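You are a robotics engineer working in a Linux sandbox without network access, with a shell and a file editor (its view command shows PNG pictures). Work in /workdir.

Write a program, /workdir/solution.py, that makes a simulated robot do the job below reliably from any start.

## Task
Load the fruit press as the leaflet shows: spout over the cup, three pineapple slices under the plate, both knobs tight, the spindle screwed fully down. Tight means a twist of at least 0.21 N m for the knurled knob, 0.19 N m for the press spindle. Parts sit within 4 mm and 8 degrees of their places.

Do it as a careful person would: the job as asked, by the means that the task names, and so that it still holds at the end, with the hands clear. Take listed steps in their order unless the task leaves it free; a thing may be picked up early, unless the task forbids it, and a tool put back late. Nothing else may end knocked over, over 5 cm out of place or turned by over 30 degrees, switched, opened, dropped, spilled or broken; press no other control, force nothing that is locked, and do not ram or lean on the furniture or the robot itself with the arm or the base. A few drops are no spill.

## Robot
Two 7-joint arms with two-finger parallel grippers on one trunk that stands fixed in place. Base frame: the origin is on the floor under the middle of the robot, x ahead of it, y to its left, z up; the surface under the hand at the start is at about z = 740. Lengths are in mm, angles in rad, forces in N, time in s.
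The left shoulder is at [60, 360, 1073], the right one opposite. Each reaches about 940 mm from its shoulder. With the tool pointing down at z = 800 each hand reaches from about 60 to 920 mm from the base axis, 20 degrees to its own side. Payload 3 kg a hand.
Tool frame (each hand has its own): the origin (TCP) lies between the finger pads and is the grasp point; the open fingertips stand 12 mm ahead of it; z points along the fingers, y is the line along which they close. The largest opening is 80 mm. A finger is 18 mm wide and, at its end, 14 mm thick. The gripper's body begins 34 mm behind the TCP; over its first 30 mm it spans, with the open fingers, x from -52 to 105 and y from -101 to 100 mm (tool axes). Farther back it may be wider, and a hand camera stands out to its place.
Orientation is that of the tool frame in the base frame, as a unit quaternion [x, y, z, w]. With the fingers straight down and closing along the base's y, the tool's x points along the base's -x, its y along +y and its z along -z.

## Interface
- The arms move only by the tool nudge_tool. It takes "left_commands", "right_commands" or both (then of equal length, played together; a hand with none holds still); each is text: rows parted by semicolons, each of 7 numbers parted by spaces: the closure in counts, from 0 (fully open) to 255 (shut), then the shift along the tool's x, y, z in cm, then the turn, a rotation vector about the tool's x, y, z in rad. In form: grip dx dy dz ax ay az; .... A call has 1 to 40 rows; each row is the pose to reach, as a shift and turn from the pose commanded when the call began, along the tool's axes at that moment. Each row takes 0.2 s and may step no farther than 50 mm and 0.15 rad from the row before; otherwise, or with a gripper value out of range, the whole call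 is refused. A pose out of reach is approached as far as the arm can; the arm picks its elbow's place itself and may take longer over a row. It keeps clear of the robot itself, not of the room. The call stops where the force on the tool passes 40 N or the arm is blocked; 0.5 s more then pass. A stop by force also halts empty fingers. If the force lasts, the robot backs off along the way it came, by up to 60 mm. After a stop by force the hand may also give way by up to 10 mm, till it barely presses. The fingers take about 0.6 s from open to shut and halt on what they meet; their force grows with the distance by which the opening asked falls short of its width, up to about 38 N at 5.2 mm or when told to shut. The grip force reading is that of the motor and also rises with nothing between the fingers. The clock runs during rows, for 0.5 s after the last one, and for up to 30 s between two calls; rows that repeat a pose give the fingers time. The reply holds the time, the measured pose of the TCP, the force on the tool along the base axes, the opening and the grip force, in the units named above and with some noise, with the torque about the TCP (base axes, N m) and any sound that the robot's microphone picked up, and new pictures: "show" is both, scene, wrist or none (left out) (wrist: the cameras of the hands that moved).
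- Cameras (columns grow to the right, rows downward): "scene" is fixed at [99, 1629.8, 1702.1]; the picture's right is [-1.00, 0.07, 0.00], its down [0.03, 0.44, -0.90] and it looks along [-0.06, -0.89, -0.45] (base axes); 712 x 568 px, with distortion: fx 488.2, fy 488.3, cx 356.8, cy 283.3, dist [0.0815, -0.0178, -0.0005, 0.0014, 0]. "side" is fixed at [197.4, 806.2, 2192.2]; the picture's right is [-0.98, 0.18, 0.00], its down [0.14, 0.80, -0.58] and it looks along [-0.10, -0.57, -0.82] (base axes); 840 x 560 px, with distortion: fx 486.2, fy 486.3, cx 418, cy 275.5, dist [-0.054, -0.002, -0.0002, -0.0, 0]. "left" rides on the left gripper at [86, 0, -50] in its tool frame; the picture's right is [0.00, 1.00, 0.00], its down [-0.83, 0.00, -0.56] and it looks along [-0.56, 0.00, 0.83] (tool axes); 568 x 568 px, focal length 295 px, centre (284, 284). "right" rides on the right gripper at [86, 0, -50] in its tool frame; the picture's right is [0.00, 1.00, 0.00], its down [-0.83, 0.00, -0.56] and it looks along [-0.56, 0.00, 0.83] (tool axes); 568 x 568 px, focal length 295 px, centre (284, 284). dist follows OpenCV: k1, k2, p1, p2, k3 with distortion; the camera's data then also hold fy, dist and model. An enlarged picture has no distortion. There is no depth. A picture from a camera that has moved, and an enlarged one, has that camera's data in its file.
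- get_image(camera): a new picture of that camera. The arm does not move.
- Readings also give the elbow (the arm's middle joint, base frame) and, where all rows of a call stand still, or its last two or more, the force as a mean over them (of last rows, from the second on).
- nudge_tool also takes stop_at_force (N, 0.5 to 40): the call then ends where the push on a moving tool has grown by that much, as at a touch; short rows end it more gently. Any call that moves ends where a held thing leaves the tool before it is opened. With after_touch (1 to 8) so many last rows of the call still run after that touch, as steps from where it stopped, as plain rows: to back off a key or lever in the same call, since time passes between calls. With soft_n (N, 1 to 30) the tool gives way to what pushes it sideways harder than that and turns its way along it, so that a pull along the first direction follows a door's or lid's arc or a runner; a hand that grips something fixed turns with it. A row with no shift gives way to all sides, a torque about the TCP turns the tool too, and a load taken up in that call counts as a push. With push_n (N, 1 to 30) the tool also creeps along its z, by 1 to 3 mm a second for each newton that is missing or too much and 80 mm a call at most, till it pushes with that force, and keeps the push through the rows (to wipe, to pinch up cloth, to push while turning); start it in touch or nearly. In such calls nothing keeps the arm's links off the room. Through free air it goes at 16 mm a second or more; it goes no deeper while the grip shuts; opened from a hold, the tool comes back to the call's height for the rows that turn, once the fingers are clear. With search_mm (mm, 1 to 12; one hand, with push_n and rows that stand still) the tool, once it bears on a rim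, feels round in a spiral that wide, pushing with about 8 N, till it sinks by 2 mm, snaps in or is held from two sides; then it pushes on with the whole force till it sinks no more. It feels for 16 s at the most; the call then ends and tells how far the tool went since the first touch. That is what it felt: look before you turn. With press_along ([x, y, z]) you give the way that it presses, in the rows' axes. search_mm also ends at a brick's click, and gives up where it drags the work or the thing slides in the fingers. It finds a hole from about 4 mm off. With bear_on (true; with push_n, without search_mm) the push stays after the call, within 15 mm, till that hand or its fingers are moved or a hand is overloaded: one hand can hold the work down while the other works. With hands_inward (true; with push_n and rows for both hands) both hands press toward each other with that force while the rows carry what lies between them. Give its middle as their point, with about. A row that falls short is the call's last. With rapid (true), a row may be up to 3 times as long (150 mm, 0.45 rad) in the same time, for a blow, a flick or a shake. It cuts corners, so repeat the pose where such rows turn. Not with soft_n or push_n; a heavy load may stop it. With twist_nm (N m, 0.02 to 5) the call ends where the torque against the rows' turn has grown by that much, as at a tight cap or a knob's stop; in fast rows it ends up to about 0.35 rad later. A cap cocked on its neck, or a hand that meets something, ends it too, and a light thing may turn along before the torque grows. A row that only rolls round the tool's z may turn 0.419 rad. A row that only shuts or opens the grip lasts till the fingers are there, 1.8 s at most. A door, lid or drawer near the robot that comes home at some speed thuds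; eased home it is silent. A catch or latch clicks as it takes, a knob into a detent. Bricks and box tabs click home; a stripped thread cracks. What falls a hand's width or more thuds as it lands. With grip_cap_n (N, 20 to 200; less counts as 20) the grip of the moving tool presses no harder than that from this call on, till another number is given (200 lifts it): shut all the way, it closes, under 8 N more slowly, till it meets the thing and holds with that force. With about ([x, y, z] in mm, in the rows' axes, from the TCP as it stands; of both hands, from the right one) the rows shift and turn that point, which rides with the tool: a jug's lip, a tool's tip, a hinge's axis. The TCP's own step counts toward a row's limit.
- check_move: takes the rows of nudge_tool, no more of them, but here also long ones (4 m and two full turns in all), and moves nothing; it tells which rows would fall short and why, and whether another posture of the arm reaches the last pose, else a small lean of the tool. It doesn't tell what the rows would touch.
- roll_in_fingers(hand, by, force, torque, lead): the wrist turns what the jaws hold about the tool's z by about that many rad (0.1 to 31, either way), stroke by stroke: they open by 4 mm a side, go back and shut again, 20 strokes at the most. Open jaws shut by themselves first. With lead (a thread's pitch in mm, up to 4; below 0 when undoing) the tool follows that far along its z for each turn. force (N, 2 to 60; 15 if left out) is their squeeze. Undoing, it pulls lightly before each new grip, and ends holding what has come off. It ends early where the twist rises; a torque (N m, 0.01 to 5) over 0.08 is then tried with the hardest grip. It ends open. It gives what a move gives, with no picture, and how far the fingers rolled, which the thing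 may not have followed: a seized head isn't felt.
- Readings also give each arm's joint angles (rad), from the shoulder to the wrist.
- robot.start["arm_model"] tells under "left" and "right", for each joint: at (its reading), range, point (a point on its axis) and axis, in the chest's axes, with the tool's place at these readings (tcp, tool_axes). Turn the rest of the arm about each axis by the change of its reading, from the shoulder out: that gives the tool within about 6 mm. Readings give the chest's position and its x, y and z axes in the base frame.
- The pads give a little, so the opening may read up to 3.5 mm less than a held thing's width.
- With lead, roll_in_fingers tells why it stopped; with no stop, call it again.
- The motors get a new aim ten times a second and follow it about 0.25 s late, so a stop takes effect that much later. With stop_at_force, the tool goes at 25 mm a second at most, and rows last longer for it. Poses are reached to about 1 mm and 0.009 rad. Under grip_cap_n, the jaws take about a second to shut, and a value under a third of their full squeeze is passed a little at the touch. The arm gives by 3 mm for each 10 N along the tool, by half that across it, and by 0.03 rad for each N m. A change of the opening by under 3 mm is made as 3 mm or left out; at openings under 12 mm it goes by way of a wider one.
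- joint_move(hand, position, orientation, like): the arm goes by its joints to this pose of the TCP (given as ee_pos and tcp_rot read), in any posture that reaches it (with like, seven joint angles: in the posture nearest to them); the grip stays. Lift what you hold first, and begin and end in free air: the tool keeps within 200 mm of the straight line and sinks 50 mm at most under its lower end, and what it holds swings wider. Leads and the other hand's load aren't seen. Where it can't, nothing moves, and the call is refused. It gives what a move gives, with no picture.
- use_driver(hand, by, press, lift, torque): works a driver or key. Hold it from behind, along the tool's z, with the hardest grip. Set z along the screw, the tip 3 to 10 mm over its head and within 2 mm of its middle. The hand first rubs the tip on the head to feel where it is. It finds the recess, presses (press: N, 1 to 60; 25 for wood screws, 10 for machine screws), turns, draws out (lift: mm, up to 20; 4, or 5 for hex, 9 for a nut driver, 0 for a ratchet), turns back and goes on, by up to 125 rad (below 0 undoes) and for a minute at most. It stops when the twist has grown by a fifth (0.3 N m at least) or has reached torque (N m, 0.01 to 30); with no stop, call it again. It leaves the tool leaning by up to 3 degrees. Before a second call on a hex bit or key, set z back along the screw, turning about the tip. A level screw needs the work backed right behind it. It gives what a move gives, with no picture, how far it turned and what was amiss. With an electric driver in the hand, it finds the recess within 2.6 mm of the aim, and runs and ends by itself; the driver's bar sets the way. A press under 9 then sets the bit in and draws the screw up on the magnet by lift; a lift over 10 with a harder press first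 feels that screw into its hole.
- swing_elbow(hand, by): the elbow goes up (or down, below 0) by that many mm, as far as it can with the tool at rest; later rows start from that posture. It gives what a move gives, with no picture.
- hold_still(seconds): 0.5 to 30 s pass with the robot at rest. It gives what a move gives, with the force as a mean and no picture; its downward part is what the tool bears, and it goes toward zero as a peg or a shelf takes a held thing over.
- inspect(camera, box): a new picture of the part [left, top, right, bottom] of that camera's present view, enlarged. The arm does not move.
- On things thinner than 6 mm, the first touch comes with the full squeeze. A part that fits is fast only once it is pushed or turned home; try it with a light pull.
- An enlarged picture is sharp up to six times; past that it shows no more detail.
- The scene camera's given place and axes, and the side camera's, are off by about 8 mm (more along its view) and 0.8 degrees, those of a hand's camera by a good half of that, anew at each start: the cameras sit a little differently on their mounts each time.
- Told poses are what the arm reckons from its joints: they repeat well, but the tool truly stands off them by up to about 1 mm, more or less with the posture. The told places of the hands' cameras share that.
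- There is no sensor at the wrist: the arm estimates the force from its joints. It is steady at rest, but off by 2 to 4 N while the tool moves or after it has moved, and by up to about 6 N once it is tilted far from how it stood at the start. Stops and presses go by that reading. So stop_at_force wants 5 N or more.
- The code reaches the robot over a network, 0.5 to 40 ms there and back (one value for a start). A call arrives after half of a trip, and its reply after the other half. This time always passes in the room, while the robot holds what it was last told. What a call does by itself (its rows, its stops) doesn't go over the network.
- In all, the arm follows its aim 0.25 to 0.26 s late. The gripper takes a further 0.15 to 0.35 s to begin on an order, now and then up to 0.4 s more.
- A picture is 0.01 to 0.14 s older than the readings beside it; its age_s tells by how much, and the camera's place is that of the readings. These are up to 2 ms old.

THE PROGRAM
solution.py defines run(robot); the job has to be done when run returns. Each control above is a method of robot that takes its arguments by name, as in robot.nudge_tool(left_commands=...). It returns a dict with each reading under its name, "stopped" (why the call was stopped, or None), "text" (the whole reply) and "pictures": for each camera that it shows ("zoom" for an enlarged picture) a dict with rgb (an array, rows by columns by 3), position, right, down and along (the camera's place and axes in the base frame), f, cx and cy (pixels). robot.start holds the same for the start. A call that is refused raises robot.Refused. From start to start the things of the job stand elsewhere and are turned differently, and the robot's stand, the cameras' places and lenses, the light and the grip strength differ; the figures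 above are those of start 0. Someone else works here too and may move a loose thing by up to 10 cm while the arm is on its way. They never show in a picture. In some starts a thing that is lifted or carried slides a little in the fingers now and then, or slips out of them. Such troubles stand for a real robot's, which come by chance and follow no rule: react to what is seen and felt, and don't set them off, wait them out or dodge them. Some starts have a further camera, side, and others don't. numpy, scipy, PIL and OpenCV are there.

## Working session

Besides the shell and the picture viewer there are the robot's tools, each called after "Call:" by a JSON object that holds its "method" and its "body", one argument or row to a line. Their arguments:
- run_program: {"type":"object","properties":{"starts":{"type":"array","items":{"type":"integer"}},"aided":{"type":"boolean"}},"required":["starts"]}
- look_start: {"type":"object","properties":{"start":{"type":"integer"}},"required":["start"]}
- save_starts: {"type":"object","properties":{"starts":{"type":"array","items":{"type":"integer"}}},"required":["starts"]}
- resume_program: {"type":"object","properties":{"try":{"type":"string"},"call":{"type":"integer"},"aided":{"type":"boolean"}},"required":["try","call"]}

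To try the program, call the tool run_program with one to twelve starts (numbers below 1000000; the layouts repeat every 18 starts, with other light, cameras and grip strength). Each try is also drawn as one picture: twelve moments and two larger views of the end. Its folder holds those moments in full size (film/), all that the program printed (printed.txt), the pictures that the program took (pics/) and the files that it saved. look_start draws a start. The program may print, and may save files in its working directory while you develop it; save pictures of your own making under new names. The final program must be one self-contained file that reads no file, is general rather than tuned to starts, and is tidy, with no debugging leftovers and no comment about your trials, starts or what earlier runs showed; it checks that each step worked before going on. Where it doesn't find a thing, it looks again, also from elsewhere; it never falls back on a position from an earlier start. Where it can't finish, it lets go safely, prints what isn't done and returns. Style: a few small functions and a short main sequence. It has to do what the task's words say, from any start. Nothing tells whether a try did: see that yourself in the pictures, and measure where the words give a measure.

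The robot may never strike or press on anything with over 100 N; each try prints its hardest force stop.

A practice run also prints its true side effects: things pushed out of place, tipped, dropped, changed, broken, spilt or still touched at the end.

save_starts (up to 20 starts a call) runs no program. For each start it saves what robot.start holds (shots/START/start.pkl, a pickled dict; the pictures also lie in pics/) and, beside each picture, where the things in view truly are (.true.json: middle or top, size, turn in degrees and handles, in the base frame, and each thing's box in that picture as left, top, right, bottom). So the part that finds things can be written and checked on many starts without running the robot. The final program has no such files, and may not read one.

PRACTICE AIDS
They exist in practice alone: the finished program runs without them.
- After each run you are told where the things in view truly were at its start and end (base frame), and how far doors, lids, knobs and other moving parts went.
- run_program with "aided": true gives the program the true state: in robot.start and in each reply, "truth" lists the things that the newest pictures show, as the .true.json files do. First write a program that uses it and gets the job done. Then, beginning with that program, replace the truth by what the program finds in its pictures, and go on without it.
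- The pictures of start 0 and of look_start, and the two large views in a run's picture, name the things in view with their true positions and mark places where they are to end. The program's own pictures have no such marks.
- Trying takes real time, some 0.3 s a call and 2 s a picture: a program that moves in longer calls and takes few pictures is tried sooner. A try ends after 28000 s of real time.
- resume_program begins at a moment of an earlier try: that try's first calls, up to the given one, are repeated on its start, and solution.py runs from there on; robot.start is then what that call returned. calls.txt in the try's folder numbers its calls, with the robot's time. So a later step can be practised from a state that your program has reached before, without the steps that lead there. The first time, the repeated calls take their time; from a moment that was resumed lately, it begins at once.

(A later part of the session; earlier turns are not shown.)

```bash
cd /workdir && cat src/c_vision.py
```

```text
# ---------------------------------------------------------------- seeing

HUES = {'red': (0, 14, .4), 'wood': (31, 11, .25), 'yellow': (50, 12, .3), 'green': (135, 40, .12)}
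# How far a fit may shift a thing (mm) and turn it (degrees).
LYING, FLAT, FREE = (5, 5, .1, .1, .1, 5), (5, 5, 5, .1, .1, 5), (5, 5, 5, 8, 8, 8)
ANYHOW = range(0, 181, 15)                  # the tilts at which to look for a thing that has fallen


class View:
    """A hand camera's picture."""

    def __init__(self, arm, picture):
        self.arm, self.rgb, self.f = arm, picture['rgb'], picture['f']
        self.centre = np.array([picture['cx'], picture['cy']]) - .5
        self.told = shift(carry(arm.pose, CAMERA))
        axes = np.c_[picture['right'], picture['down'], picture['along']]
        self.told[:3, :3] = Rotation.from_matrix(axes).as_matrix()
        self.tool, self.width, self.cache = arm.pose, arm.width, {}
        self.held = {arm.load: Thing(arm.load.kind, arm.load.pose)} if arm.load else {}

    @property
    def pose(self):
        return self.told @ self.arm.mount

    def pixels(self, points):
        q = carry(inv(self.pose), points)
        return q[..., :2] / np.maximum(q[..., 2:], 1) * self.f + self.centre

    def scale(self, point):
        """Pixels to the mm at that point."""
        return self.f / max(carry(inv(self.pose), point)[2], 1)

    def shows(self, points, things=()):
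        if 'clear' not in self.cache:
            self.cache['clear'] = np.full(self.rgb.shape[:2], 255, np.uint8)
            for prism in hand(round(self.width)).solids:
                outline = cv2.convexHull(np.int32(self.pixels(carry(self.tool, prism.points))))
                cv2.fillConvexPoly(self.cache['clear'], outline, 0)
        seen = sample(self.cache['clear'], self.pixels(points))[:, 0] > 252
        things, ways = [self.held.get(t, t) for t in things], self.pose[:3, 3] - points[seen]
        seen[seen] = entry(things, points[seen], unit(ways), -.4) > norm(ways, axis=1)
        return seen

    def edges(self, thing, others, most=2000):
        """Some of the thing's visible edge points, the edges' normals in the picture, and their lengths."""
        kind, eye = thing.kind, carry(inv(thing.pose), self.pose[:3, 3])
        rows = np.vstack([np.c_[kind.points, kind.tangents], *[p.sides(eye) for p in kind.solids]])
        rows = rows[::len(rows) // most + 1]
        points, tangents = carry(thing.pose, rows[:, :3]), rows[:, 3:] @ thing.pose[:3, :3].T
        seen = self.shows(points, [thing, *others])
        along = self.pixels(points[seen] + tangents[seen]) - self.pixels(points[seen])
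        return points[seen], unit(along)[:, ::-1] * [1, -1], norm(along, axis=1)

    def field(self, blur, points):
        """Strength of the edges at these points by direction (as doubled angles), up to 1, at that blur in pixels."""
        level = max(round(2 * np.log2(blur)), 0)
        if level not in self.cache:
            blur = 2 ** (level / 2)
            image = cv2.GaussianBlur(np.sqrt(np.float32(self.rgb) + 10), (0, 0), .8 * blur)
            gx, gy = (cv2.Sobel(image, -1, *d, ksize=1) * blur for d in ((1, 0), (0, 1)))
            xx, yy, xy = (gx * gx).sum(2), (gy * gy).sum(2), (gx * gy).sum(2)
            floor = .03 + 2 * np.median((xx + yy)[::4, ::4])
            self.cache[level] = np.int16(1e4 * np.dstack([xx - yy, 2 * xy]) / (xx + yy + floor)[..., None])
        return sample(self.cache[level], self.pixels(points)) / np.float32(1e4)

    def mask(self, colour):
        flat = self.rgb[::4, ::4].reshape(-1, 3) + 1.
        grey = np.median(flat[np.ptp(flat, axis=1) <= .25 * flat.max(1)], 0)
        image = cv2.GaussianBlur(np.float32(self.rgb) / np.float32(grey), (0, 0), 1)
        hue, depth, light = cv2.split(cv2.cvtColor(image, cv2.COLOR_RGB2HSV))
        if colour == 'dark':
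            return np.float32((light < .7) & (depth < .4))
        middle, spread, least = HUES[colour]
        return np.float32((abs((hue - middle + 180) % 360 - 180) < spread) & (depth > least))


def sample(image, pixels):
    flat = np.float32(pixels).reshape(-1, 1, 2)
    parts = [cv2.remap(image, flat[i:i + 30000], None, cv2.INTER_LINEAR) for i in range(0, len(flat), 30000)]
    return np.vstack(parts).reshape(*pixels.shape[:-1], -1)


def support(thing, views, others, offsets=np.zeros((1, 3)), blur=.6, most=2000):
    """The length of the thing's edges that the pictures bear out, for each offset of it, and the length in view."""
    borne, length = np.zeros(len(offsets)), thing.kind.size * min(most / len(thing.kind.points), 1)
    for view in views:
        points, normals, lengths = view.edges(thing, others, most)
        if len(points):
            scale, (nx, ny) = view.scale(thing.key), normals.T
            found = view.field(blur * scale, points + offsets[:, None])
            borne += (found[..., 0] * (nx * nx - ny * ny) + found[..., 1] * 2 * nx * ny) @ lengths / scale
            length += lengths.sum() / scale
    return borne, length


def scores(*arguments):
    return np.divide(*support(*arguments))


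def evidence(thing, views, others, blur=.6, power=1):
    """The score beyond chance, times a power of the length in view."""
    (borne,), length = support(thing, views, others, blur=blur)
    return (borne / length - .7 * thing.kind.least) * length ** power


def edge_rows(view, thing, others, reach):
    """For each edge point: how it moves with the thing, how far off the picture has it, and how clearly."""
    points, normals, _ = view.edges(thing, others)
    if not len(points):
        return np.zeros((0, 8))
    scale = view.scale(thing.key)
    reach, blur = max(reach * scale, 1.5), max(reach * scale / 4, .7)
    steps = np.linspace(-reach, reach, 17)
    spots = view.pixels(points)[:, None] + steps[:, None] * normals[:, None]
    image = cv2.GaussianBlur(np.float32(view.rgb) ** .75, (0, 0), blur)
    half = blur * .7 * normals[:, None]
    slope = norm(sample(image, spots + half) - sample(image, spots - half), axis=2)
    left, mid, right = slope[:, :-2], slope[:, 1:-1], slope[:, 2:]
    merit = ((mid >= left) & (mid > right)) * mid / (mid + 4) * np.exp(-(steps[1:-1] / reach) ** 2)
    best = np.arange(len(points)), merit.argmax(1)
    between = ((left - right) / np.minimum(left + right - 2 * mid, -1e-6))[best].clip(-1, 1) * reach / 16
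    moves = np.stack([((view.pixels(points + d) - view.pixels(points)) * normals).sum(1) for d in np.eye(3)], 1)
    turns = np.radians(np.cross(points - thing.key, moves))
    weight = merit[best] / max(1, .4 * scale) ** 2
    off = steps[1:-1][best[1]] + between
    return np.c_[moves, turns, off, weight / (1 + (2.5 * off / reach) ** 2)]


def fit(thing, views, others, loose=FREE, reaches=(3, 2, 1.4, 1, 1), around=0, axes=np.eye(3)):
    """Move the thing onto its edges in the pictures, after trying places that far around; gives its score."""
    others = [t for t in others if t is not thing]
    if around:
        offsets = grid(np.zeros(3), around, max(around / 10, 1))
        values = scores(thing, views, others, offsets, max(around / 14, .7), 300) - .07 * norm(offsets, axis=1) / around
        thing.pose = shift(offsets[values.argmax()]) @ thing.pose
    axes = np.kron(np.eye(2), axes)
    moved, stiff = np.zeros(6), axes * 4 / np.square(loose) @ axes.T
    for reach in reaches:
        rows = np.vstack([np.zeros(8)] + [edge_rows(view, thing, others, reach) for view in views])
        J, off, weight = rows[:, :6], rows[:, 6], rows[:, 7]
        step = np.linalg.solve(J.T * weight @ J + stiff, J.T * weight @ off - stiff @ moved)
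        thing.pose = shift(thing.key + step[:3]) @ turn(step[3:], 1) @ shift(-thing.key) @ thing.pose
        moved += step
    thing.score = scores(thing, views, others)[0]
    return thing.score


def grid(middle, reach, step):
    xs, ys = (np.arange(-(r // step), r // step + 1) * step for r in np.broadcast_to(reach, 2))
    return middle + np.stack(np.meshgrid(xs, ys, [0.]), -1).reshape(-1, 3)


def nearest(views, point, count=4):
    return sorted((v for v in views if v.shows(point[None])[0]), key=lambda v: -v.scale(point))[:count]


def coloured(views, points, kind):
    """Whether the pictures show the kind's colour round these points."""
    votes, seen = np.zeros((2, len(points)))
    for view in views:
        if kind not in view.cache:
            size = int(min(kind.size / 2, 25) * view.f / max(view.pose[2, 3] - points[:, 2].min(), 50)) + 1
            view.cache[kind] = cv2.blur(view.mask(kind.colour), (size, size))
        shown = view.shows(points)
        votes += shown * sample(view.cache[kind], view.pixels(points))[:, 0]
        seen += shown
    return votes > np.maximum(.3 * seen, min(len(views) / 3, 1))


def attitudes(kind, leans):
    """Poses, with the key point at the origin, that cover all the ways in which a thing may lie at these tilts."""
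    for lean, spin in itertools.product(leans, (0, 90) if kind is BAR else [0]):
        spread = 1.2 * kind.period if kind.period and kind is not PAN else 360 * np.sin(np.radians(lean))
        for heading in np.linspace(0, kind.period or 360, max(round(spread / (20 if kind is KNOB else 12)), 1), False):
            if lean % 180 or not spin:
                yield turn(Z, heading) @ turn(Y, lean) @ turn(Z, spin) @ shift(-kind.key)


def guesses(kind, views, others, middle, reach, step, leans):
    """The best poses, with their scores, on each patch of a grid of spots; the thing rests on what is under it."""
    pad = int(2 * kind.size / step) + 1
    spots = grid(middle, np.add(reach, pad * step), step)
    shape = -1, (spots[:, 1] == spots[0, 1]).sum()
    ground = np.float32(1001 - entry(others, spots + 1000 * Z, -Z, -1)).clip(0).reshape(shape)
    spots, (rows, columns) = spots.reshape(*shape, 3)[pad:-pad, pad:-pad].reshape(-1, 3), np.subtract(ground.shape, 2 * pad)
    on_part = np.isfinite(entry([t for t in others if t.kind.grips and leans is not ANYHOW], spots, Z))
    highest = np.where(np.isfinite(entry([t for t in others if t.kind is FRAME], spots, Z)), 200, 22 - 99 * on_part)
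    patches = np.unique(spots[:, :2] // (40 * step), axis=0, return_inverse=True)[1]
    for pose in attitudes(kind, leans):
        points = carry(pose, kind.points)
        cells = np.int32(np.round(points[:, :2] / step)) + pad
        heights = functools.reduce(np.maximum, (ground[j:j + rows, i:i + columns] - np.float32(z)
                                                for (i, j), z in zip(cells, points[:, 2]))).ravel()
        keys, likely = spots + np.outer(heights, Z), heights + points[:, 2].min() < highest
        if kind.colour:
            likely &= coloured(views, keys, kind)
        for patch in np.unique(patches[likely]):
            here = keys[likely & (patches == patch)]
            centre = np.median(here, 0)
            values = scores(Thing(kind, shift(centre) @ pose), nearest(views, centre), [], here - centre, .7 * step, 100)
            for _ in range(3):
                best = values.argmax()
                yield values[best], Thing(kind, shift(here[best]) @ pose)
                values[norm(here - here[best], axis=1) < kind.size] = -1


def home_in(thing, views, others, step, turns):
    """Shift and turn a rough guess, in ever finer steps, to where it scores best."""
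    for level in (1, 2, 4):
        offsets = grid(np.zeros(3), step / level, step / level / 2)
        poses = [shift(thing.key) @ turn(Z, a) @ shift(-thing.key) @ thing.pose for a in turns]
        values = np.array([scores(Thing(thing.kind, T), views, others, offsets, max(step / level / 2, 1), 150) for T in poses])
        best, offset = np.unravel_index(values.argmax(), values.shape)
        thing.pose, turns = shift(offsets[offset]) @ poses[best], np.array([-2.5, 0, 2.5]) / level


def refine(thing, views, others, fallen=True):
    """The best of a match and the twins that look much like it; one that has fallen may lie on any side."""
    kind, flips = thing.kind, [np.eye(4)]
    if kind is BAR:
        flips = [turn(X, roll) @ turn(Z, spin) for roll in range(0, 360 if fallen else 1, 90) for spin in (0, 180)]
    elif fallen and 180 in kind.rests:
        flips.append(turn(Y, 180))
    twins = [thing.flipped(T) for T in flips]
    for twin in twins:
        for reaches in [(4, 3, 2, 2, 1.5), (3, 2, 1.4)] * fallen + [(1.4, 1)]:
            fit(twin, views, others, FREE, reaches)
    best = max(twins, key=lambda t: evidence(t, views, others))
    if kind is PAN:
        spins = [Thing(PAN, best.pose @ turn(Z, spin)) for spin in range(0, 360, 3)]
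        best = max(spins, key=lambda t: evidence(t, views, others, 1.2))
        fit(best, views, others)
    return best


def search(kind, views, others, middle, reach, leans, count=1):
    """The best matches for a kind of thing that lies at one of these tilts, within reach of a place on the table."""
    step = np.clip(kind.size / 12, 2.5, 9)
    close = lambda t: nearest(views, t.key, 5)
    ranked = lambda things: sorted(things, key=lambda t: -evidence(t, close(t), others, power=.5))
    found = guesses(kind, views, others, middle, reach, step, leans)
    found, tried, chosen = [thing for _, thing in sorted(found, key=lambda f: -f[0])], [], []
    while found and len(tried) < 3 * (1 + count + len(leans)):
        thing = found[0]
        found = [t for t in found if norm(t.key - thing.key) > kind.size / 2 or angle(t, thing) > 30]
        home_in(thing, close(thing), others, step, (-5, 0, 5))
        fit(thing, close(thing), others, FREE, (4, 3, 2, 2, 1.5, 1))
        tried.append(thing)
    for thing in ranked(refine(t, close(t), others, leans is ANYHOW) for t in ranked(tried)[:3 * count + len(leans) // 3]):
        if all(norm(thing.key - t.key) > (kind.size if t in chosen else 12) for t in chosen + others if t.kind is kind):
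            chosen.append(thing)
    return chosen[:count]


def angle(a, b):
    """How differently two things of a kind are turned, as far as it can be seen."""
    between = inv(a.pose) @ b.pose
    return norm(rotvec(between)) if a.kind.period else tilt(between)


def alike(a, b):
    return norm(a.key - b.key) < 12 and angle(a, b) < 20


def matches(views):
    """Features that two of the pictures share: the pictures' numbers and the rays in the camera's axes."""
    sift, features, pairs = cv2.SIFT_create(1500, contrastThreshold=.015, enable_precise_upscale=True), [], []
    for view in views:
        keys, marks = sift.detectAndCompute(cv2.cvtColor(view.rgb, cv2.COLOR_RGB2GRAY), None)
        features.append((np.array([[*(k.pt - view.centre) / view.f, 1] for k in keys]), marks))
    for i, j in itertools.combinations(range(len(views)), 2):
        for a, b in cv2.BFMatcher().knnMatch(features[i][1], features[j][1], k=2):
            rays = features[i][0][a.queryIdx], features[j][0][a.trainIdx]
            if a.distance < .72 * b.distance and norm(rays[0] - rays[1]) > .06:
                pairs.append((i, j, *rays))
    return map(np.array, zip(*pairs))


def pad_corner(views, side):
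    """The outer corner of an open finger's black pad: a view, the corner's place, and its pixel there."""
    image = cv2.GaussianBlur(np.float32(np.median([v.rgb for v in views], 0)) ** .75, (0, 0), .7)
    view, known, steps = views[0], np.array([8.8, 49.2 * side, 9.6]), np.arange(-3.5, 3.5, .1)
    edges = [(side * Y, -Z), (Z, -side * Y)]

    def light(places, along):
        spots = carry(view.tool, places[:, None] + np.arange(2, 7)[:, None] * along)
        return sample(image, view.pixels(spots)).mean((1, 2)) + 1

    places = known + np.roll(grid(np.zeros(3), 16, .5), 1, axis=1)
    contrasts = [light(places + across, along) / light(places - across, along) for across, along in edges]
    seen = places[np.min(contrasts, 0).argmax()]
    for across, along in edges * 2:
        rise = np.gradient(light(seen + steps[:, None] * across, along)).clip(0)
        seen = seen + across * np.average(steps, weights=rise ** 4 + 1e-12)
    return view, carry(view.tool, known), view.pixels(carry(view.tool, seen))


def calibrate(views):
    """Find how the hand cameras sit on their mounts, from the fingers and from features that they see
    from several poses. Gives the features' places."""
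    i, j, first, second = matches(views)
    arms = list(dict.fromkeys(view.arm for view in views))
    corners = [pad_corner([v for v in views if v.arm is arm], side) for arm in arms for side in BOTH]

    def rays(x):
        for arm, m in zip(arms, x.reshape(-1, 6)):
            arm.mount = shift(m[:3] * 3) @ turn(m[3:], .4)
        T = np.array([view.pose for view in views])
        a, b = np.einsum('nij,nj->ni', T[i, :3, :3], first), np.einsum('nij,nj->ni', T[j, :3, :3], second)
        return T[i, :3, 3], T[j, :3, 3] - T[i, :3, 3], a, b

    def misses(x):
        _, base, a, b = rays(x)
        na, nb = np.cross(base, a), np.cross(base, b)
        pads = [np.tile(view.pixels(place) - pixel, 100) for view, place, pixel in corners]
        return np.hstack([views[0].f * (na * b).sum(1) / np.sqrt((na * na + nb * nb).sum(1)), *pads, .3 * x])

    x = np.zeros(6 * len(arms))
    for scale in (10, 3, 1, .4):
        x = least_squares(misses, x, loss='cauchy', f_scale=scale).x
    start, base, a, b = rays(x)
    across = np.cross(a, b)
    places = start + a * ((np.cross(base, b) * across).sum(1) / (across * across).sum(1))[:, None]
    return places[(abs(misses(x)[:len(i)]) < 1) & (norm(across, axis=1) > .15)]


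def leaflet(places, table):
    """The leaflet on its stand, as a slab through the features that lie in one leaning plane."""
    places, best = places[(places[:, 2] > table + 15) & (places[:, 2] < table + 400)], []
    for a, b, c in np.random.default_rng(0).choice(places, (2000 * (len(places) > 0), 3)):
        normal = unit(np.cross(b - a, c - a))
        members = places[abs((places - a) @ normal) < 4]
        if .3 < abs(normal[2]) < .8 and len(members) > len(best):
            best = members
    if len(best) < 40:
        return []
    middle = np.median(best, 0)
    normal = np.linalg.svd(best - middle, full_matrices=False)[2][2]
    normal *= np.sign(normal[2])
    pose = shift(middle) @ turn(Z, bearing(normal)) @ turn(Y, np.degrees(np.arccos(normal[2])))
    local = carry(inv(pose), best)
    low, high = np.percentile(local[:, 1], (2, 98))
    spare = max((420 - high + low) / 2, 0) + 20
    foot = (table - middle[2]) / pose[2, 0]
    return [Thing(Kind('leaflet', [block(-40, 4, (foot - 340, foot), (low - spare, high + spare))]), pose)]


def bare_spots(views, middle):
    """Places on the table with no edges round them in any picture, and the room that each has."""
    spots = grid(middle, (300, 600), 10)
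    busy, seen = np.ones((2, len(spots)))
    for view in views:
        shown = view.shows(spots)
        busy += shown * norm(view.field(2, spots), axis=1)
        seen += shown
    room = 10 * cv2.distanceTransform(np.pad(np.uint8(busy < .5 * seen).reshape(121, 61), 1), cv2.DIST_L2, 5)
    return np.c_[spots, room[1:-1, 1:-1].ravel()]
```

```bash
cd /workdir && cat src/d_arm.py && sed -n 1,330p src/e_job.py
```

```text
# ---------------------------------------------------------------- arms

SPAN = 715          # from shoulder to wrist, a little short of where the elbow snaps through


class Arm:
    def __init__(self, robot, side):
        self.robot, self.side, self.sign = robot, side, 1 if side == 'left' else -1
        self.shoulder = np.add(robot.start['chest position'], robot.start['arm_model'][side]['point'][0])
        self.park = shift(400, 450 * self.sign, 1080) @ DOWN
        self.posture = robot.start[side + '_joint angles']
        self.mount, self.grip = np.eye(4), 0
        self.load = self.hold = None            # the thing in the fingers, and the tool's pose in its frame
        self.origin = None                      # the pose from which the load was taken
        self.seeming = None                     # the load's pose in the tool's frame, as the camera has it
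        self.read(robot.start)

    def read(self, reply, goal=None):
        """Note the readings, and the commanded pose from which the next rows count."""
        self.pose = shift(reply[self.side + '_ee_pos'])
        self.pose[:3, :3] = Rotation.from_quat(reply[self.side + '_tcp_rot']).as_matrix()
        self.width, self.joints, self.aim = reply[self.side + '_width'], reply[self.side + '_joint angles'], self.pose
        self.weight = -reply[self.side + '_contact_force'][2]
        trace(self, goal)  # dev
        if goal is not None and not reply['stopped']:
            miss = inv(goal) @ self.pose
            if norm(miss[:3, 3]) < 2.5 and norm(rotvec(miss)) < 1.5:
                self.aim = goal @ shift(miss[:3, 3] / 4) @ turn(rotvec(miss), 1 / 4)
        if self.load:
            self.load.pose = self.pose @ inv(self.hold)
        return reply['stopped']

    def wrist(self, T):
        """Roughly where the wrist joint stands with the tool at T (one pose or many)."""
        along = T[..., :3, 2]
        behind = T[..., :3, 3] - 207 * along
        return behind + 88 * unit(np.cross(along, np.cross(self.shoulder - behind, along)))

    def strain(self, T):
        """How awkward the poses are for this arm; infinite where they are out of its range."""
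        out, z, x = T[..., :3, 3] - self.shoulder, T[..., :3, 2], T[..., :3, 0]
        flat = x[..., :2] - z[..., :2] * x[..., 2:] / (z[..., 2:] - 1.000001)
        heading = np.degrees(np.arctan2(-flat[..., 1], -flat[..., 0]) - np.arctan2(out[..., 1], out[..., 0]))
        heading = abs((heading + 45 * self.sign + 180) % 360 - 180)
        lean, span = np.degrees(np.arccos(-z[..., 2].clip(-1, 1))), norm(self.wrist(T) - self.shoulder, axis=-1)
        cost = (heading / 90) ** 2 + (lean / 20) ** 2 + ((span - span.clip(330, 580)) / 50) ** 2
        return np.where((heading < 158) & (lean < 80) & (span < SPAN - 1), cost, np.inf)

    def angles(self, T):
        """Position, lean and heading, the heading counted within the wrist's range."""
        lean = swing(-Z, T[:3, 2])
        middle = bearing(T[:3, 3] - self.shoulder) - 45 * self.sign
        heading = bearing((turn(lean, -1) @ T @ DOWN)[:3, 0])
        return np.r_[T[:3, 3], lean, (heading - middle + 180) % 360 - 180 + middle]

    def within(self, T):
        """The pose, drawn toward the shoulder where it would overstretch the arm."""
        out = self.wrist(T) - self.shoulder
        excess = norm(out[:2]) - np.sqrt(max(SPAN ** 2 - out[2] ** 2, 0))
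        return shift(-max(excess, 0) * unit(out[:2]), 0) @ T

    def path(self, poses, step, degrees):
        out = []
        for a, b in itertools.pairwise([self.angles(T) for T in [self.aim, *poses]]):
            turned = norm((b - a)[3:6]) + abs(b - a)[6]
            n = int(max(norm((b - a)[:3]) / step, turned / degrees)) + 1
            out += [shift(v[:3]) @ turn(v[3:6], 1) @ turn(Z, v[6]) @ DOWN for v in np.linspace(a, b, n + 1)[1:]]
        return [self.within(T) for T in out]

    def rows(self, poses):
        rows, last = [], np.zeros(3)
        for T in poses:
            D = inv(self.aim) @ T
            w = np.radians(rotvec(D))
            last = min(w, w - 2 * np.pi * unit(w), key=lambda v: norm(v - last))
            rows.append('%d %.3f %.3f %.3f %.5f %.5f %.5f' % (self.grip, *D[:3, 3] / 10, *last))
        return {self.side + '_commands': ';'.join(rows)}

    def reaches(self, *poses):
        try:
            text = self.robot.check_move(**self.rows(self.path(poses, 400, 60)))['text']
            if 'every row is in reach' not in text: print(self.side, 'from', self.angles(self.aim), 'to', self.angles(poses[-1]), '%.1f' % self.strain(poses[-1]), len(self.path(poses, 400, 60)), text, file=open('reach.txt', 'a'))  # dev
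            return 'every row is in reach' in text
        except self.robot.Refused:
            return False

    def move(self, *poses, step=45, **options):
        """Go through the poses; tells why the arm stopped early, if it did."""
        path = self.path(poses, step, 8)
        path.append(path[-1])
        for i in range(0, len(path), 40):
            part = path[i:i + 40]
            stopped = self.read(self.robot.nudge_tool(**self.rows(part), **options), part[-1])
            if stopped:
                log('   stop', self.side, stopped, self.pose[:3, 3], 'of', part[-1][:3, 3], 'w', self.width)  # dev
                return stopped

    def go(self, *poses, **options):
        stopped = self.move(*poses, **options)
        if stopped:
            raise Retry(stopped)

    def lift(self, by):
        """Go straight up; a load that is stuck is given up, so that it doesn't drag the press along."""
        for part in (7, by - 7) if self.load else (by,):
            self.go(shift(0, 0, part) @ self.aim, step=10)
            if self.load and self.weight > 12:
                self.load = None
                raise Retry('it is stuck')

    def lower(self, T, step):
        """Feel the way straight down to T; tells by how much the hand stopped short."""
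        for force in (6, 10):
            if not self.move(T, step=step, stop_at_force=force) or self.pose[2, 3] < T[2, 3] + 2.5 or self.lost():
                break
        return self.pose[2, 3] - T[2, 3]

    def lost(self):
        return self.load and not self.load.grip.holds(self.width, 5)

    def open_to(self, width, **options):
        self.grip = round(255 * (1 - min(width, 80) / 80))
        self.read(self.robot.nudge_tool(**self.rows([self.aim]), **options), self.aim)

    def cramped(self):
        """Whether the elbow has drifted far to a side or has snapped through."""
        return abs(self.joints[2]) > .7 or self.joints[3] < .5

    def unwind(self):
        """Take the parking pose in a posture like the one at the start."""
        place, quaternion = self.park[:3, 3].tolist(), Rotation.from_matrix(self.park[:3, :3]).as_quat().tolist()
        log('  unwind', self.side, self.joints)  # dev
        with contextlib.suppress(self.robot.Refused):
            self.read(self.robot.joint_move(hand=self.side, position=place, orientation=quaternion, like=self.posture))
        log('  unwound', self.joints)  # dev

    def twist(self, by, lead, torque):
        """Turn the screw between the fingers; tells whether it was stopped by that torque."""
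        stopped = self.read(self.robot.roll_in_fingers(hand=self.side, by=by, lead=lead, torque=torque))
        log('  roll', torque, stopped, DEV['last'].get('fingers rolled'), DEV['last'].get('strokes'), self.pose[:3, 3], self.width)  # dev
        self.grip = round(255 * (1 - self.width / 80))
        return 'torque' in (stopped or '')

    def look(self):
        view = View(self, self.robot.get_image(camera=self.side)['pictures'][self.side])
        keep(view)  # dev
        return view


# ---------------------------------------------------------------- the bench

# Lookout poses of the left hand (x, y, z, heading, lean); the right hand's are their mirror images.
LOOKOUTS = [(500, 400, 1060, 0, 20), (620, 420, 1020, -75, 5), (640, 300, 1020, 70, 25), (600, 200, 1040, 20, 38),
            (470, 120, 1000, -10, -12), (660, 60, 1010, -100, 22), (560, 40, 1000, 25, 10)]
MIDDLE, EXTENT = np.array([610., -50, 0]), (280, 650)       # the part of the table that they overlook
CLOSE, FAR, ALL_OVER = 80, 190, None                        # from how far off to look at a thing
SEARCHES = [(CLOSE, 150), (FAR, 220), (ALL_OVER, (370, 700))]       # ever wider, each with its reach
STOCK = [(FRAME, 1), (TRAY, 1), (BOARD, 1), (BAR, 1), (SLICE, 3), (PAN, 1), (SLEEVE, 1), (CUP, 1),
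         (SPINDLE, 1), (KNOB, 2), (PLATE, 1)]


class Bench:
    """What stands on the table, and how the hands look at it and keep clear of it."""

    def __init__(self, robot):
        self.robot, self.arms = robot, [Arm(robot, 'left'), Arm(robot, 'right')]
        self.things, self.table, self.spots = [], 740, None
        self.room = 8                           # the gap between an open finger and what it is to take
        self.doubted = []                       # things that may no longer be where they were seen
        self.seats = {}                         # the parts that are done, with their seats
        self.blocked = []                       # grasps that the hand could not get to

    def all(self, kind):
        return [t for t in self.things if t.kind is kind]

    def besides(self, thing):
        return [t for t in self.things if t is not thing]

    def place(self, seat):
        """The pose of a seat that is given in the frame's axes."""
        return level(self.all(FRAME)[0].pose @ seat)

    def under(self, thing, reach=0):
        """The place on the table to search round: the one under the thing, or for a search all over, the middle."""
        return (MIDDLE if np.ndim(reach) else thing.key * [1, 1, 0]) + self.table * Z

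    def opening(self, thing):
        return min(thing.grip.width + 2 * self.room, 80)

    def on_frame(self, thing):
        frame, = self.all(FRAME)
        return bool(thing.kind.grips) and np.isfinite(frame.entry(thing.key[None], -Z)[0])

    def loose(self):
        """The parts that still lie about."""
        loads = [arm.load for arm in self.arms]
        return [t for t in self.things if t.kind.grips and t not in loads and not self.on_frame(t)]

    def rise(self, arm, T, width=80, spare=0):
        """How far the hand at T has to be raised to clear all things. With room to spare, it and its load
        also clear any loose part wherever that may have been moved to."""
        things = self.besides(arm.load)
        points = np.vstack([np.zeros(3)] + [t.points for t in things])
        floor = max([self.table] + [t.points[:, 2].max() for t in (self.loose() if spare else [])])
        movers = [(BODY, T, self.room / 2), (WRIST, shift(arm.wrist(T)), self.room)]
        if width is not None:
            movers.append((hand(round(width)), T, self.room / 5))
        if spare and arm.load:
            movers.append((arm.load.kind, T @ inv(arm.hold), .6 * arm.load.kind.size * arm.load.grip.rough))
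        need = 0
        for kind, pose, margin in movers:
            own = carry(pose, kind.points)
            gap = min(entry(things, own + 1000 * Z, -Z, margin + spare).min(),
                      Thing(kind, pose).entry(points - 1000 * Z, Z, margin + spare).min())
            need = max(need, 1000 - gap, floor + margin + spare - own[:, 2].min())
        return need

    def cleared(self, arm, T, width=80, spare=0):
        return shift(0, 0, self.rise(arm, T, width, spare)) @ T

    def park(self, arm):
        if norm((arm.aim - arm.park)[:3, 3]) > 30:
            self.cross(arm, arm.park)
        if arm.cramped():
            arm.unwind()

    def make_way(self, arm=None):
        for other in self.arms:
            if other is not arm:
                self.park(other)

    def reaches(self, arm, *poses):
        self.make_way(arm)
        if arm.cramped() and not arm.load:
            self.park(arm)
        return arm.reaches(*poses)

    def cross(self, arm, T):
        """Go up, across at a height that is free, and down to T."""
        height = max(arm.aim[2, 3], T[2, 3])
        height += max(self.rise(arm, at_height(P, height), arm.width, 14) for P in [arm.aim, *arm.path([T], 35, 15)])
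        corners = [at_height(P, height) for P in (arm.aim, T) if P[2, 3] < height - 1]
        arm.go(*[P for P in corners for _ in range(2)], T)

    def travel(self, arm, T):
        self.make_way(arm)
        self.cross(arm, T)

    def above(self, arm, T):
        """Come to stand straight over T, no lower than the hand is now."""
        self.travel(arm, at_height(T, arm.aim[2, 3]))
        if norm((arm.pose - T)[:2, 3]) > 1:
            arm.go(at_height(T, arm.aim[2, 3]))
        if norm((arm.pose - T)[:2, 3]) > 2.5:
            arm.go(shift(0, 0, 30) @ T, step=5, stop_at_force=8)

    def survey(self):
        views = []
        for arm in self.arms:
            arm.open_to(80)
            for x, y, z, heading, lean in LOOKOUTS:
                T = shift(x, y * arm.sign, z) @ turn(Z, heading * arm.sign) @ turn(Y, lean) @ DOWN
                if self.reaches(arm, T):
                    self.travel(arm, T)
                    views.append(arm.look())
        return views

    def take_stock(self):
        views = self.survey()
        places = calibrate(views)
        self.table = np.median(places[abs(places[:, 2] - self.table) < 8, 2])
        self.things = leaflet(places, self.table)
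        self.spots = bare_spots(views, MIDDLE - 50 * X + self.table * Z)
        for kind, count in STOCK:
            rests = kind.rests[:{KNOB: 4, SPINDLE: 3, PLATE: 2}.get(kind, 1)]
            found = search(kind, views, self.things, MIDDLE + self.table * Z, EXTENT, rests, count)
            found += [Thing(kind, shift(MIDDLE + self.table * Z)) for _ in range(count - len(found))]
            for thing in found:
                thing.settle()
                if kind is FRAME and thing.score > kind.least:
                    self.table = thing.pose[2, 3]
                if kind in (TRAY, BOARD):
                    thing.pose = at_height(thing.pose, self.table)
                    fit(thing, views, self.things, LYING, around=8)
                log(' stock', said(thing))  # dev
            self.things += [t for t in found if kind not in (TRAY, BOARD) or t.score > kind.least]
        frame, = self.all(FRAME)
        self.locate_frame()
        for thing in self.besides(frame):
            thing.pose = shift(0, 0, frame.pose[2, 3] - self.table) @ thing.pose
        self.table = frame.pose[2, 3]

    def views_of(self, thing, distance):
        """Pictures of the thing from two sides, by the hand that sees it best."""
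        if distance is ALL_OVER:
            return self.survey()
        points, options = thing.points[::3], []
        for heading, lean in itertools.product(range(0, 360, 30), (-10, 10, 35)):
            T = shift(thing.key) @ turn(Z, heading) @ turn(Y, lean) @ DOWN @ shift(0, 0, -distance - thing.kind.size)
            ways = unit(carry(T, CAMERA) - points)
            hidden = np.isfinite(entry(self.besides(thing), points, ways, -.4))[np.isinf(thing.entry(points, ways, -.4))]
            options += [(arm.strain(T) / 2 + 12 * hidden.mean(), arm, T, unit(ways.mean(0))) for arm in self.arms]
        views = []
        while options and len(views) < 2:
            options.sort(key=lambda option: option[0])
            cost, arm, T, way = options.pop(0)
            if np.isfinite(cost) and self.reaches(arm, T := self.cleared(arm, T, spare=16)):
                if arm.grip:
                    arm.open_to(80)
                self.travel(arm, T)
                views.append(arm.look())
                options = [(c + norm(rotvec(inv(T) @ P)) / 90, a, P, w) for c, a, P, w in options if a is arm and w @ way < .92]
        return views

    def track_frame(self, views, reach):
        """Follow the frame, and with it the things that stand on it."""
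        frame, = self.all(FRAME)
        riders = [t for t in self.things if self.on_frame(t) and all(t is not arm.load for arm in self.arms)]
        others, old = [t for t in self.besides(frame) if t not in riders], level(frame.pose, FRAME.key)

        def carried(pose):
            return [Thing(t.kind, level(pose, FRAME.key) @ inv(old) @ t.pose) for t in riders]

        found = [Thing(FRAME, old)]
        if fit(found[0], views, others + riders, around=5) < FRAME.least + .1:
            prisms = [p.placed(inv(old) @ t.pose) for t in riders if tilt(t.pose) < 10 for p in t.kind.prisms]
            whole = Kind('loaded frame', FRAME.prisms + prisms, FRAME.key, period=360)
            for guess in search(whole, views, others, self.under(frame, reach), reach, whole.rests):
                found.append(Thing(FRAME, shift(guess.key - frame.key) @ old))
                home_in(found[-1], views, others + carried(found[-1].pose), 6, range(-180, 180, 5))
                fit(found[-1], views, others + carried(found[-1].pose))
        best = max(found, key=lambda t: t.score)
        log('  track', said(best), 'moved', best.key - frame.key, 'scores', [round(float(t.score), 2) for t in found])  # dev
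        frame.score = best.score
        if best.score >= FRAME.least:
            for rider, moved in zip(riders, carried(best.pose)):
                rider.pose = moved.pose
            frame.pose = best.pose
        return best.score >= FRAME.least

    def locate_frame(self):
        frame, = self.all(FRAME)
        for distance, reach in SEARCHES:
            before = frame.key
            if self.track_frame(self.views_of(frame, distance), reach):
                in_place = distance is CLOSE and norm(frame.key - before) < 20
                if in_place or self.track_frame(self.views_of(frame, CLOSE), 120):
                    return frame.settle()
        raise Failed("can't find the press")

    def examine(self, thing, seat):
        """The best match close to where the thing is thought to be, and the pictures that show it."""
        kind, others, views = thing.kind, self.besides(thing), self.views_of(thing, CLOSE)
        found = [Thing(kind, thing.pose)]
        fit(found[0], views, others, around=5)
        if seat is not None and norm((thing.pose - self.place(seat))[:3, 3]) < 25 and self.track_frame(views, 120):
            found.append(Thing(kind, self.place(seat)))
            found[1].score = fit(found[1], views, others, LYING, (1.5, 1, 1), around=5) + .1
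        elif kind is KNOB:
            found += search(kind, views, others, self.under(thing), 10, kind.rests)
        elif abs(tilt(found[0].pose) - kind.rests[0]) > 5:
            found = [refine(found[0], views, others)]
        best = max(found, key=lambda t: t.score)
        log('  track', said(best), 'moved', best.key - thing.key, 'scores', [round(float(t.score), 2) for t in found])  # dev
        return best, views

    def hunt(self, thing, views, reach):
        """Matches within reach of the thing's last place: first lying as it does on a table, then propped anyhow."""
        kind, others, middle, foot = thing.kind, self.besides(thing), self.under(thing, reach), self.under(thing)
        yield from search(kind, views, others, middle, reach, kind.rests, 2)
        yield from search(kind, views, others, foot, 150, ANYHOW, 2)

    def locate(self, thing, seat=None):
        """Find the thing from close by. Where it isn't plainly there, search ever wider and keep the best match."""
        last, least = Thing(thing.kind, thing.pose), thing.kind.least
        best, views = self.examine(thing, seat)
        tried, sure = [best], least + .12
        for distance, reach in SEARCHES:
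            if best.score >= sure:
                break
            thing.pose = last.pose
            for guess in self.hunt(thing, views if distance is CLOSE else self.views_of(thing, distance), reach):
                log('  guess', said(guess))  # dev
                if guess.score > max(least, best.score - .1) and not any(alike(guess, t) for t in tried):
                    thing.pose = guess.pose
                    match, shown = self.examine(thing, seat)
                    tried, thing.pose = tried + [guess, match], last.pose
                    if match.score > best.score:
                        best, views = match, shown
                    if best.score >= least + .2:
                        break
            sure = least if alike(best, last) else least + .2
        if best.score < least:
            raise Failed("can't find the " + thing.kind.name)
        thing.pose, thing.score = best.pose, best.score
        thing.settle()
        self.notice(views, thing)

    def notice(self, views, known):
        """Doubt every loose part near the known one whose place looks empty, unless it often did so."""
        for thing in [t for t in self.loose() if 0 < norm(t.key - known.key) < 260 and t.alarms < 2]:
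            others = self.besides(thing)
            in_view = np.mean([view.shows(thing.points[::3], others) for view in views]) > .3
            if in_view and fit(Thing(thing.kind, thing.pose), views, others, FLAT, around=4) < .6 * thing.kind.least:
                log('  doubt', said(thing))  # dev
                self.doubted.append(thing)
                thing.alarms += 1

    def look_again(self, known):
        """Find the doubted things anew; one that stays hidden is searched for once more when its turn comes."""
        done = [known]
        while fresh := [t for t in self.doubted if t not in done]:
            done.append(fresh[0])
            with contextlib.suppress(Failed):
                self.locate(fresh[0], self.seats.get(fresh[0]))
        self.doubted = []

    def sight(self, arm, T):
        """Two pictures from either side of T: seen thus, the camera's errors are alike at every grasp and seat."""
        sides = [T @ shift(0, 32 * side, 0) for side in BOTH]
        height = max(self.cleared(arm, P, arm.width, 16)[2, 3] for P in (T, *sides))
        views = []
        for P in sorted(sides, key=lambda P: norm((P - arm.aim)[:3, 3])):
            self.travel(arm, at_height(P, height))
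            views.append(arm.look())
        return views


# ---------------------------------------------------------------- planning

def holds(grip, leans):
    """The tool's poses in a thing's frame."""
    return np.array([turn(Z, way) @ grip.pose @ turn(Z, flip) @ turn(Y, lean) @ DOWN
                     for way in grip.ways for flip in (0, 180) for lean in leans])


def easiest(bench, thing, arms, options, goals):
    """The least awkward arm, hold and goal with which the thing can be taken and put down, if there are any."""
    kind, grip, held, known = thing.kind, thing.grip, arms[0].load is thing, {}

    def checked(arm, T, width, slack):
        key = arm, width, *np.round(T.ravel(), 1)
        if key not in known:
            P = bench.cleared(arm, T, width)
            known[key] = P if P[2, 3] - T[2, 3] <= slack and bench.reaches(arm, shift(0, 0, 30) @ P, P) else None
        return known[key]

    def cost(arm, T, slack):
        lowest = (T[..., 2, :3] @ BODY.points[::7].T).min(-1) + T[..., 2, 3]
        return np.where(lowest + slack > bench.table, arm.strain(T), np.inf)

    slack, drop = grip.slack * (1.3 - bench.room / 10), 12 if grip.rough else 4 if kind is SLICE else 1.5
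    costs = np.array([cost(arm, goals[:, None] @ options, slack + drop) + (0 if held else cost(arm, thing.pose @ options, slack))
                      for arm in arms])
    costs += 2 * (1 + options[:, 2, 2]) + 8 * (kind is PAN) * (options[:, 1, 0] > 0)
    for T in bench.blocked:
        costs += 6 * (norm((thing.pose @ options - T) * [50, 50, 50, 1], axis=(1, 2)) < 30)
    for index in np.argsort(costs, axis=None)[:(costs < 30).sum()]:
        a, g, h = np.unravel_index(index, costs.shape)
        arm = arms[a]
        grasp = arm.pose if held else checked(arm, thing.pose @ options[h], bench.opening(thing), slack)
        if grasp is not None:
            hold, load, arm.load = inv(thing.pose) @ grasp, arm.load, thing
            end = checked(arm, goals[g] @ hold, grip.release, drop)
            arm.load = load
            if end is not None:
                log('  plan', arm.side, 'cost %.1f' % costs[a, g, h], 'room', bench.room, 'w', thing.grip.width, 'pick', arm.angles(grasp), 'put', arm.angles(end), len(known))  # dev
                return arm, options[h], goals[g]


def plan(bench, thing, goals, grips, leans):
    """How to bring the thing to one of the goals, with as much room round the hand as there is."""
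    carrier = [arm for arm in bench.arms if arm.load is thing]
    choices = itertools.product([thing.grip] if carrier else grips, (8, 5, 3))
    for thing.grip, bench.room in sorted(choices, key=lambda choice: choice[1] < 5):
        options = carrier[0].hold[None] if carrier else holds(thing.grip, leans)
        if way := easiest(bench, thing, carrier or bench.arms, options, np.array(goals)):
```

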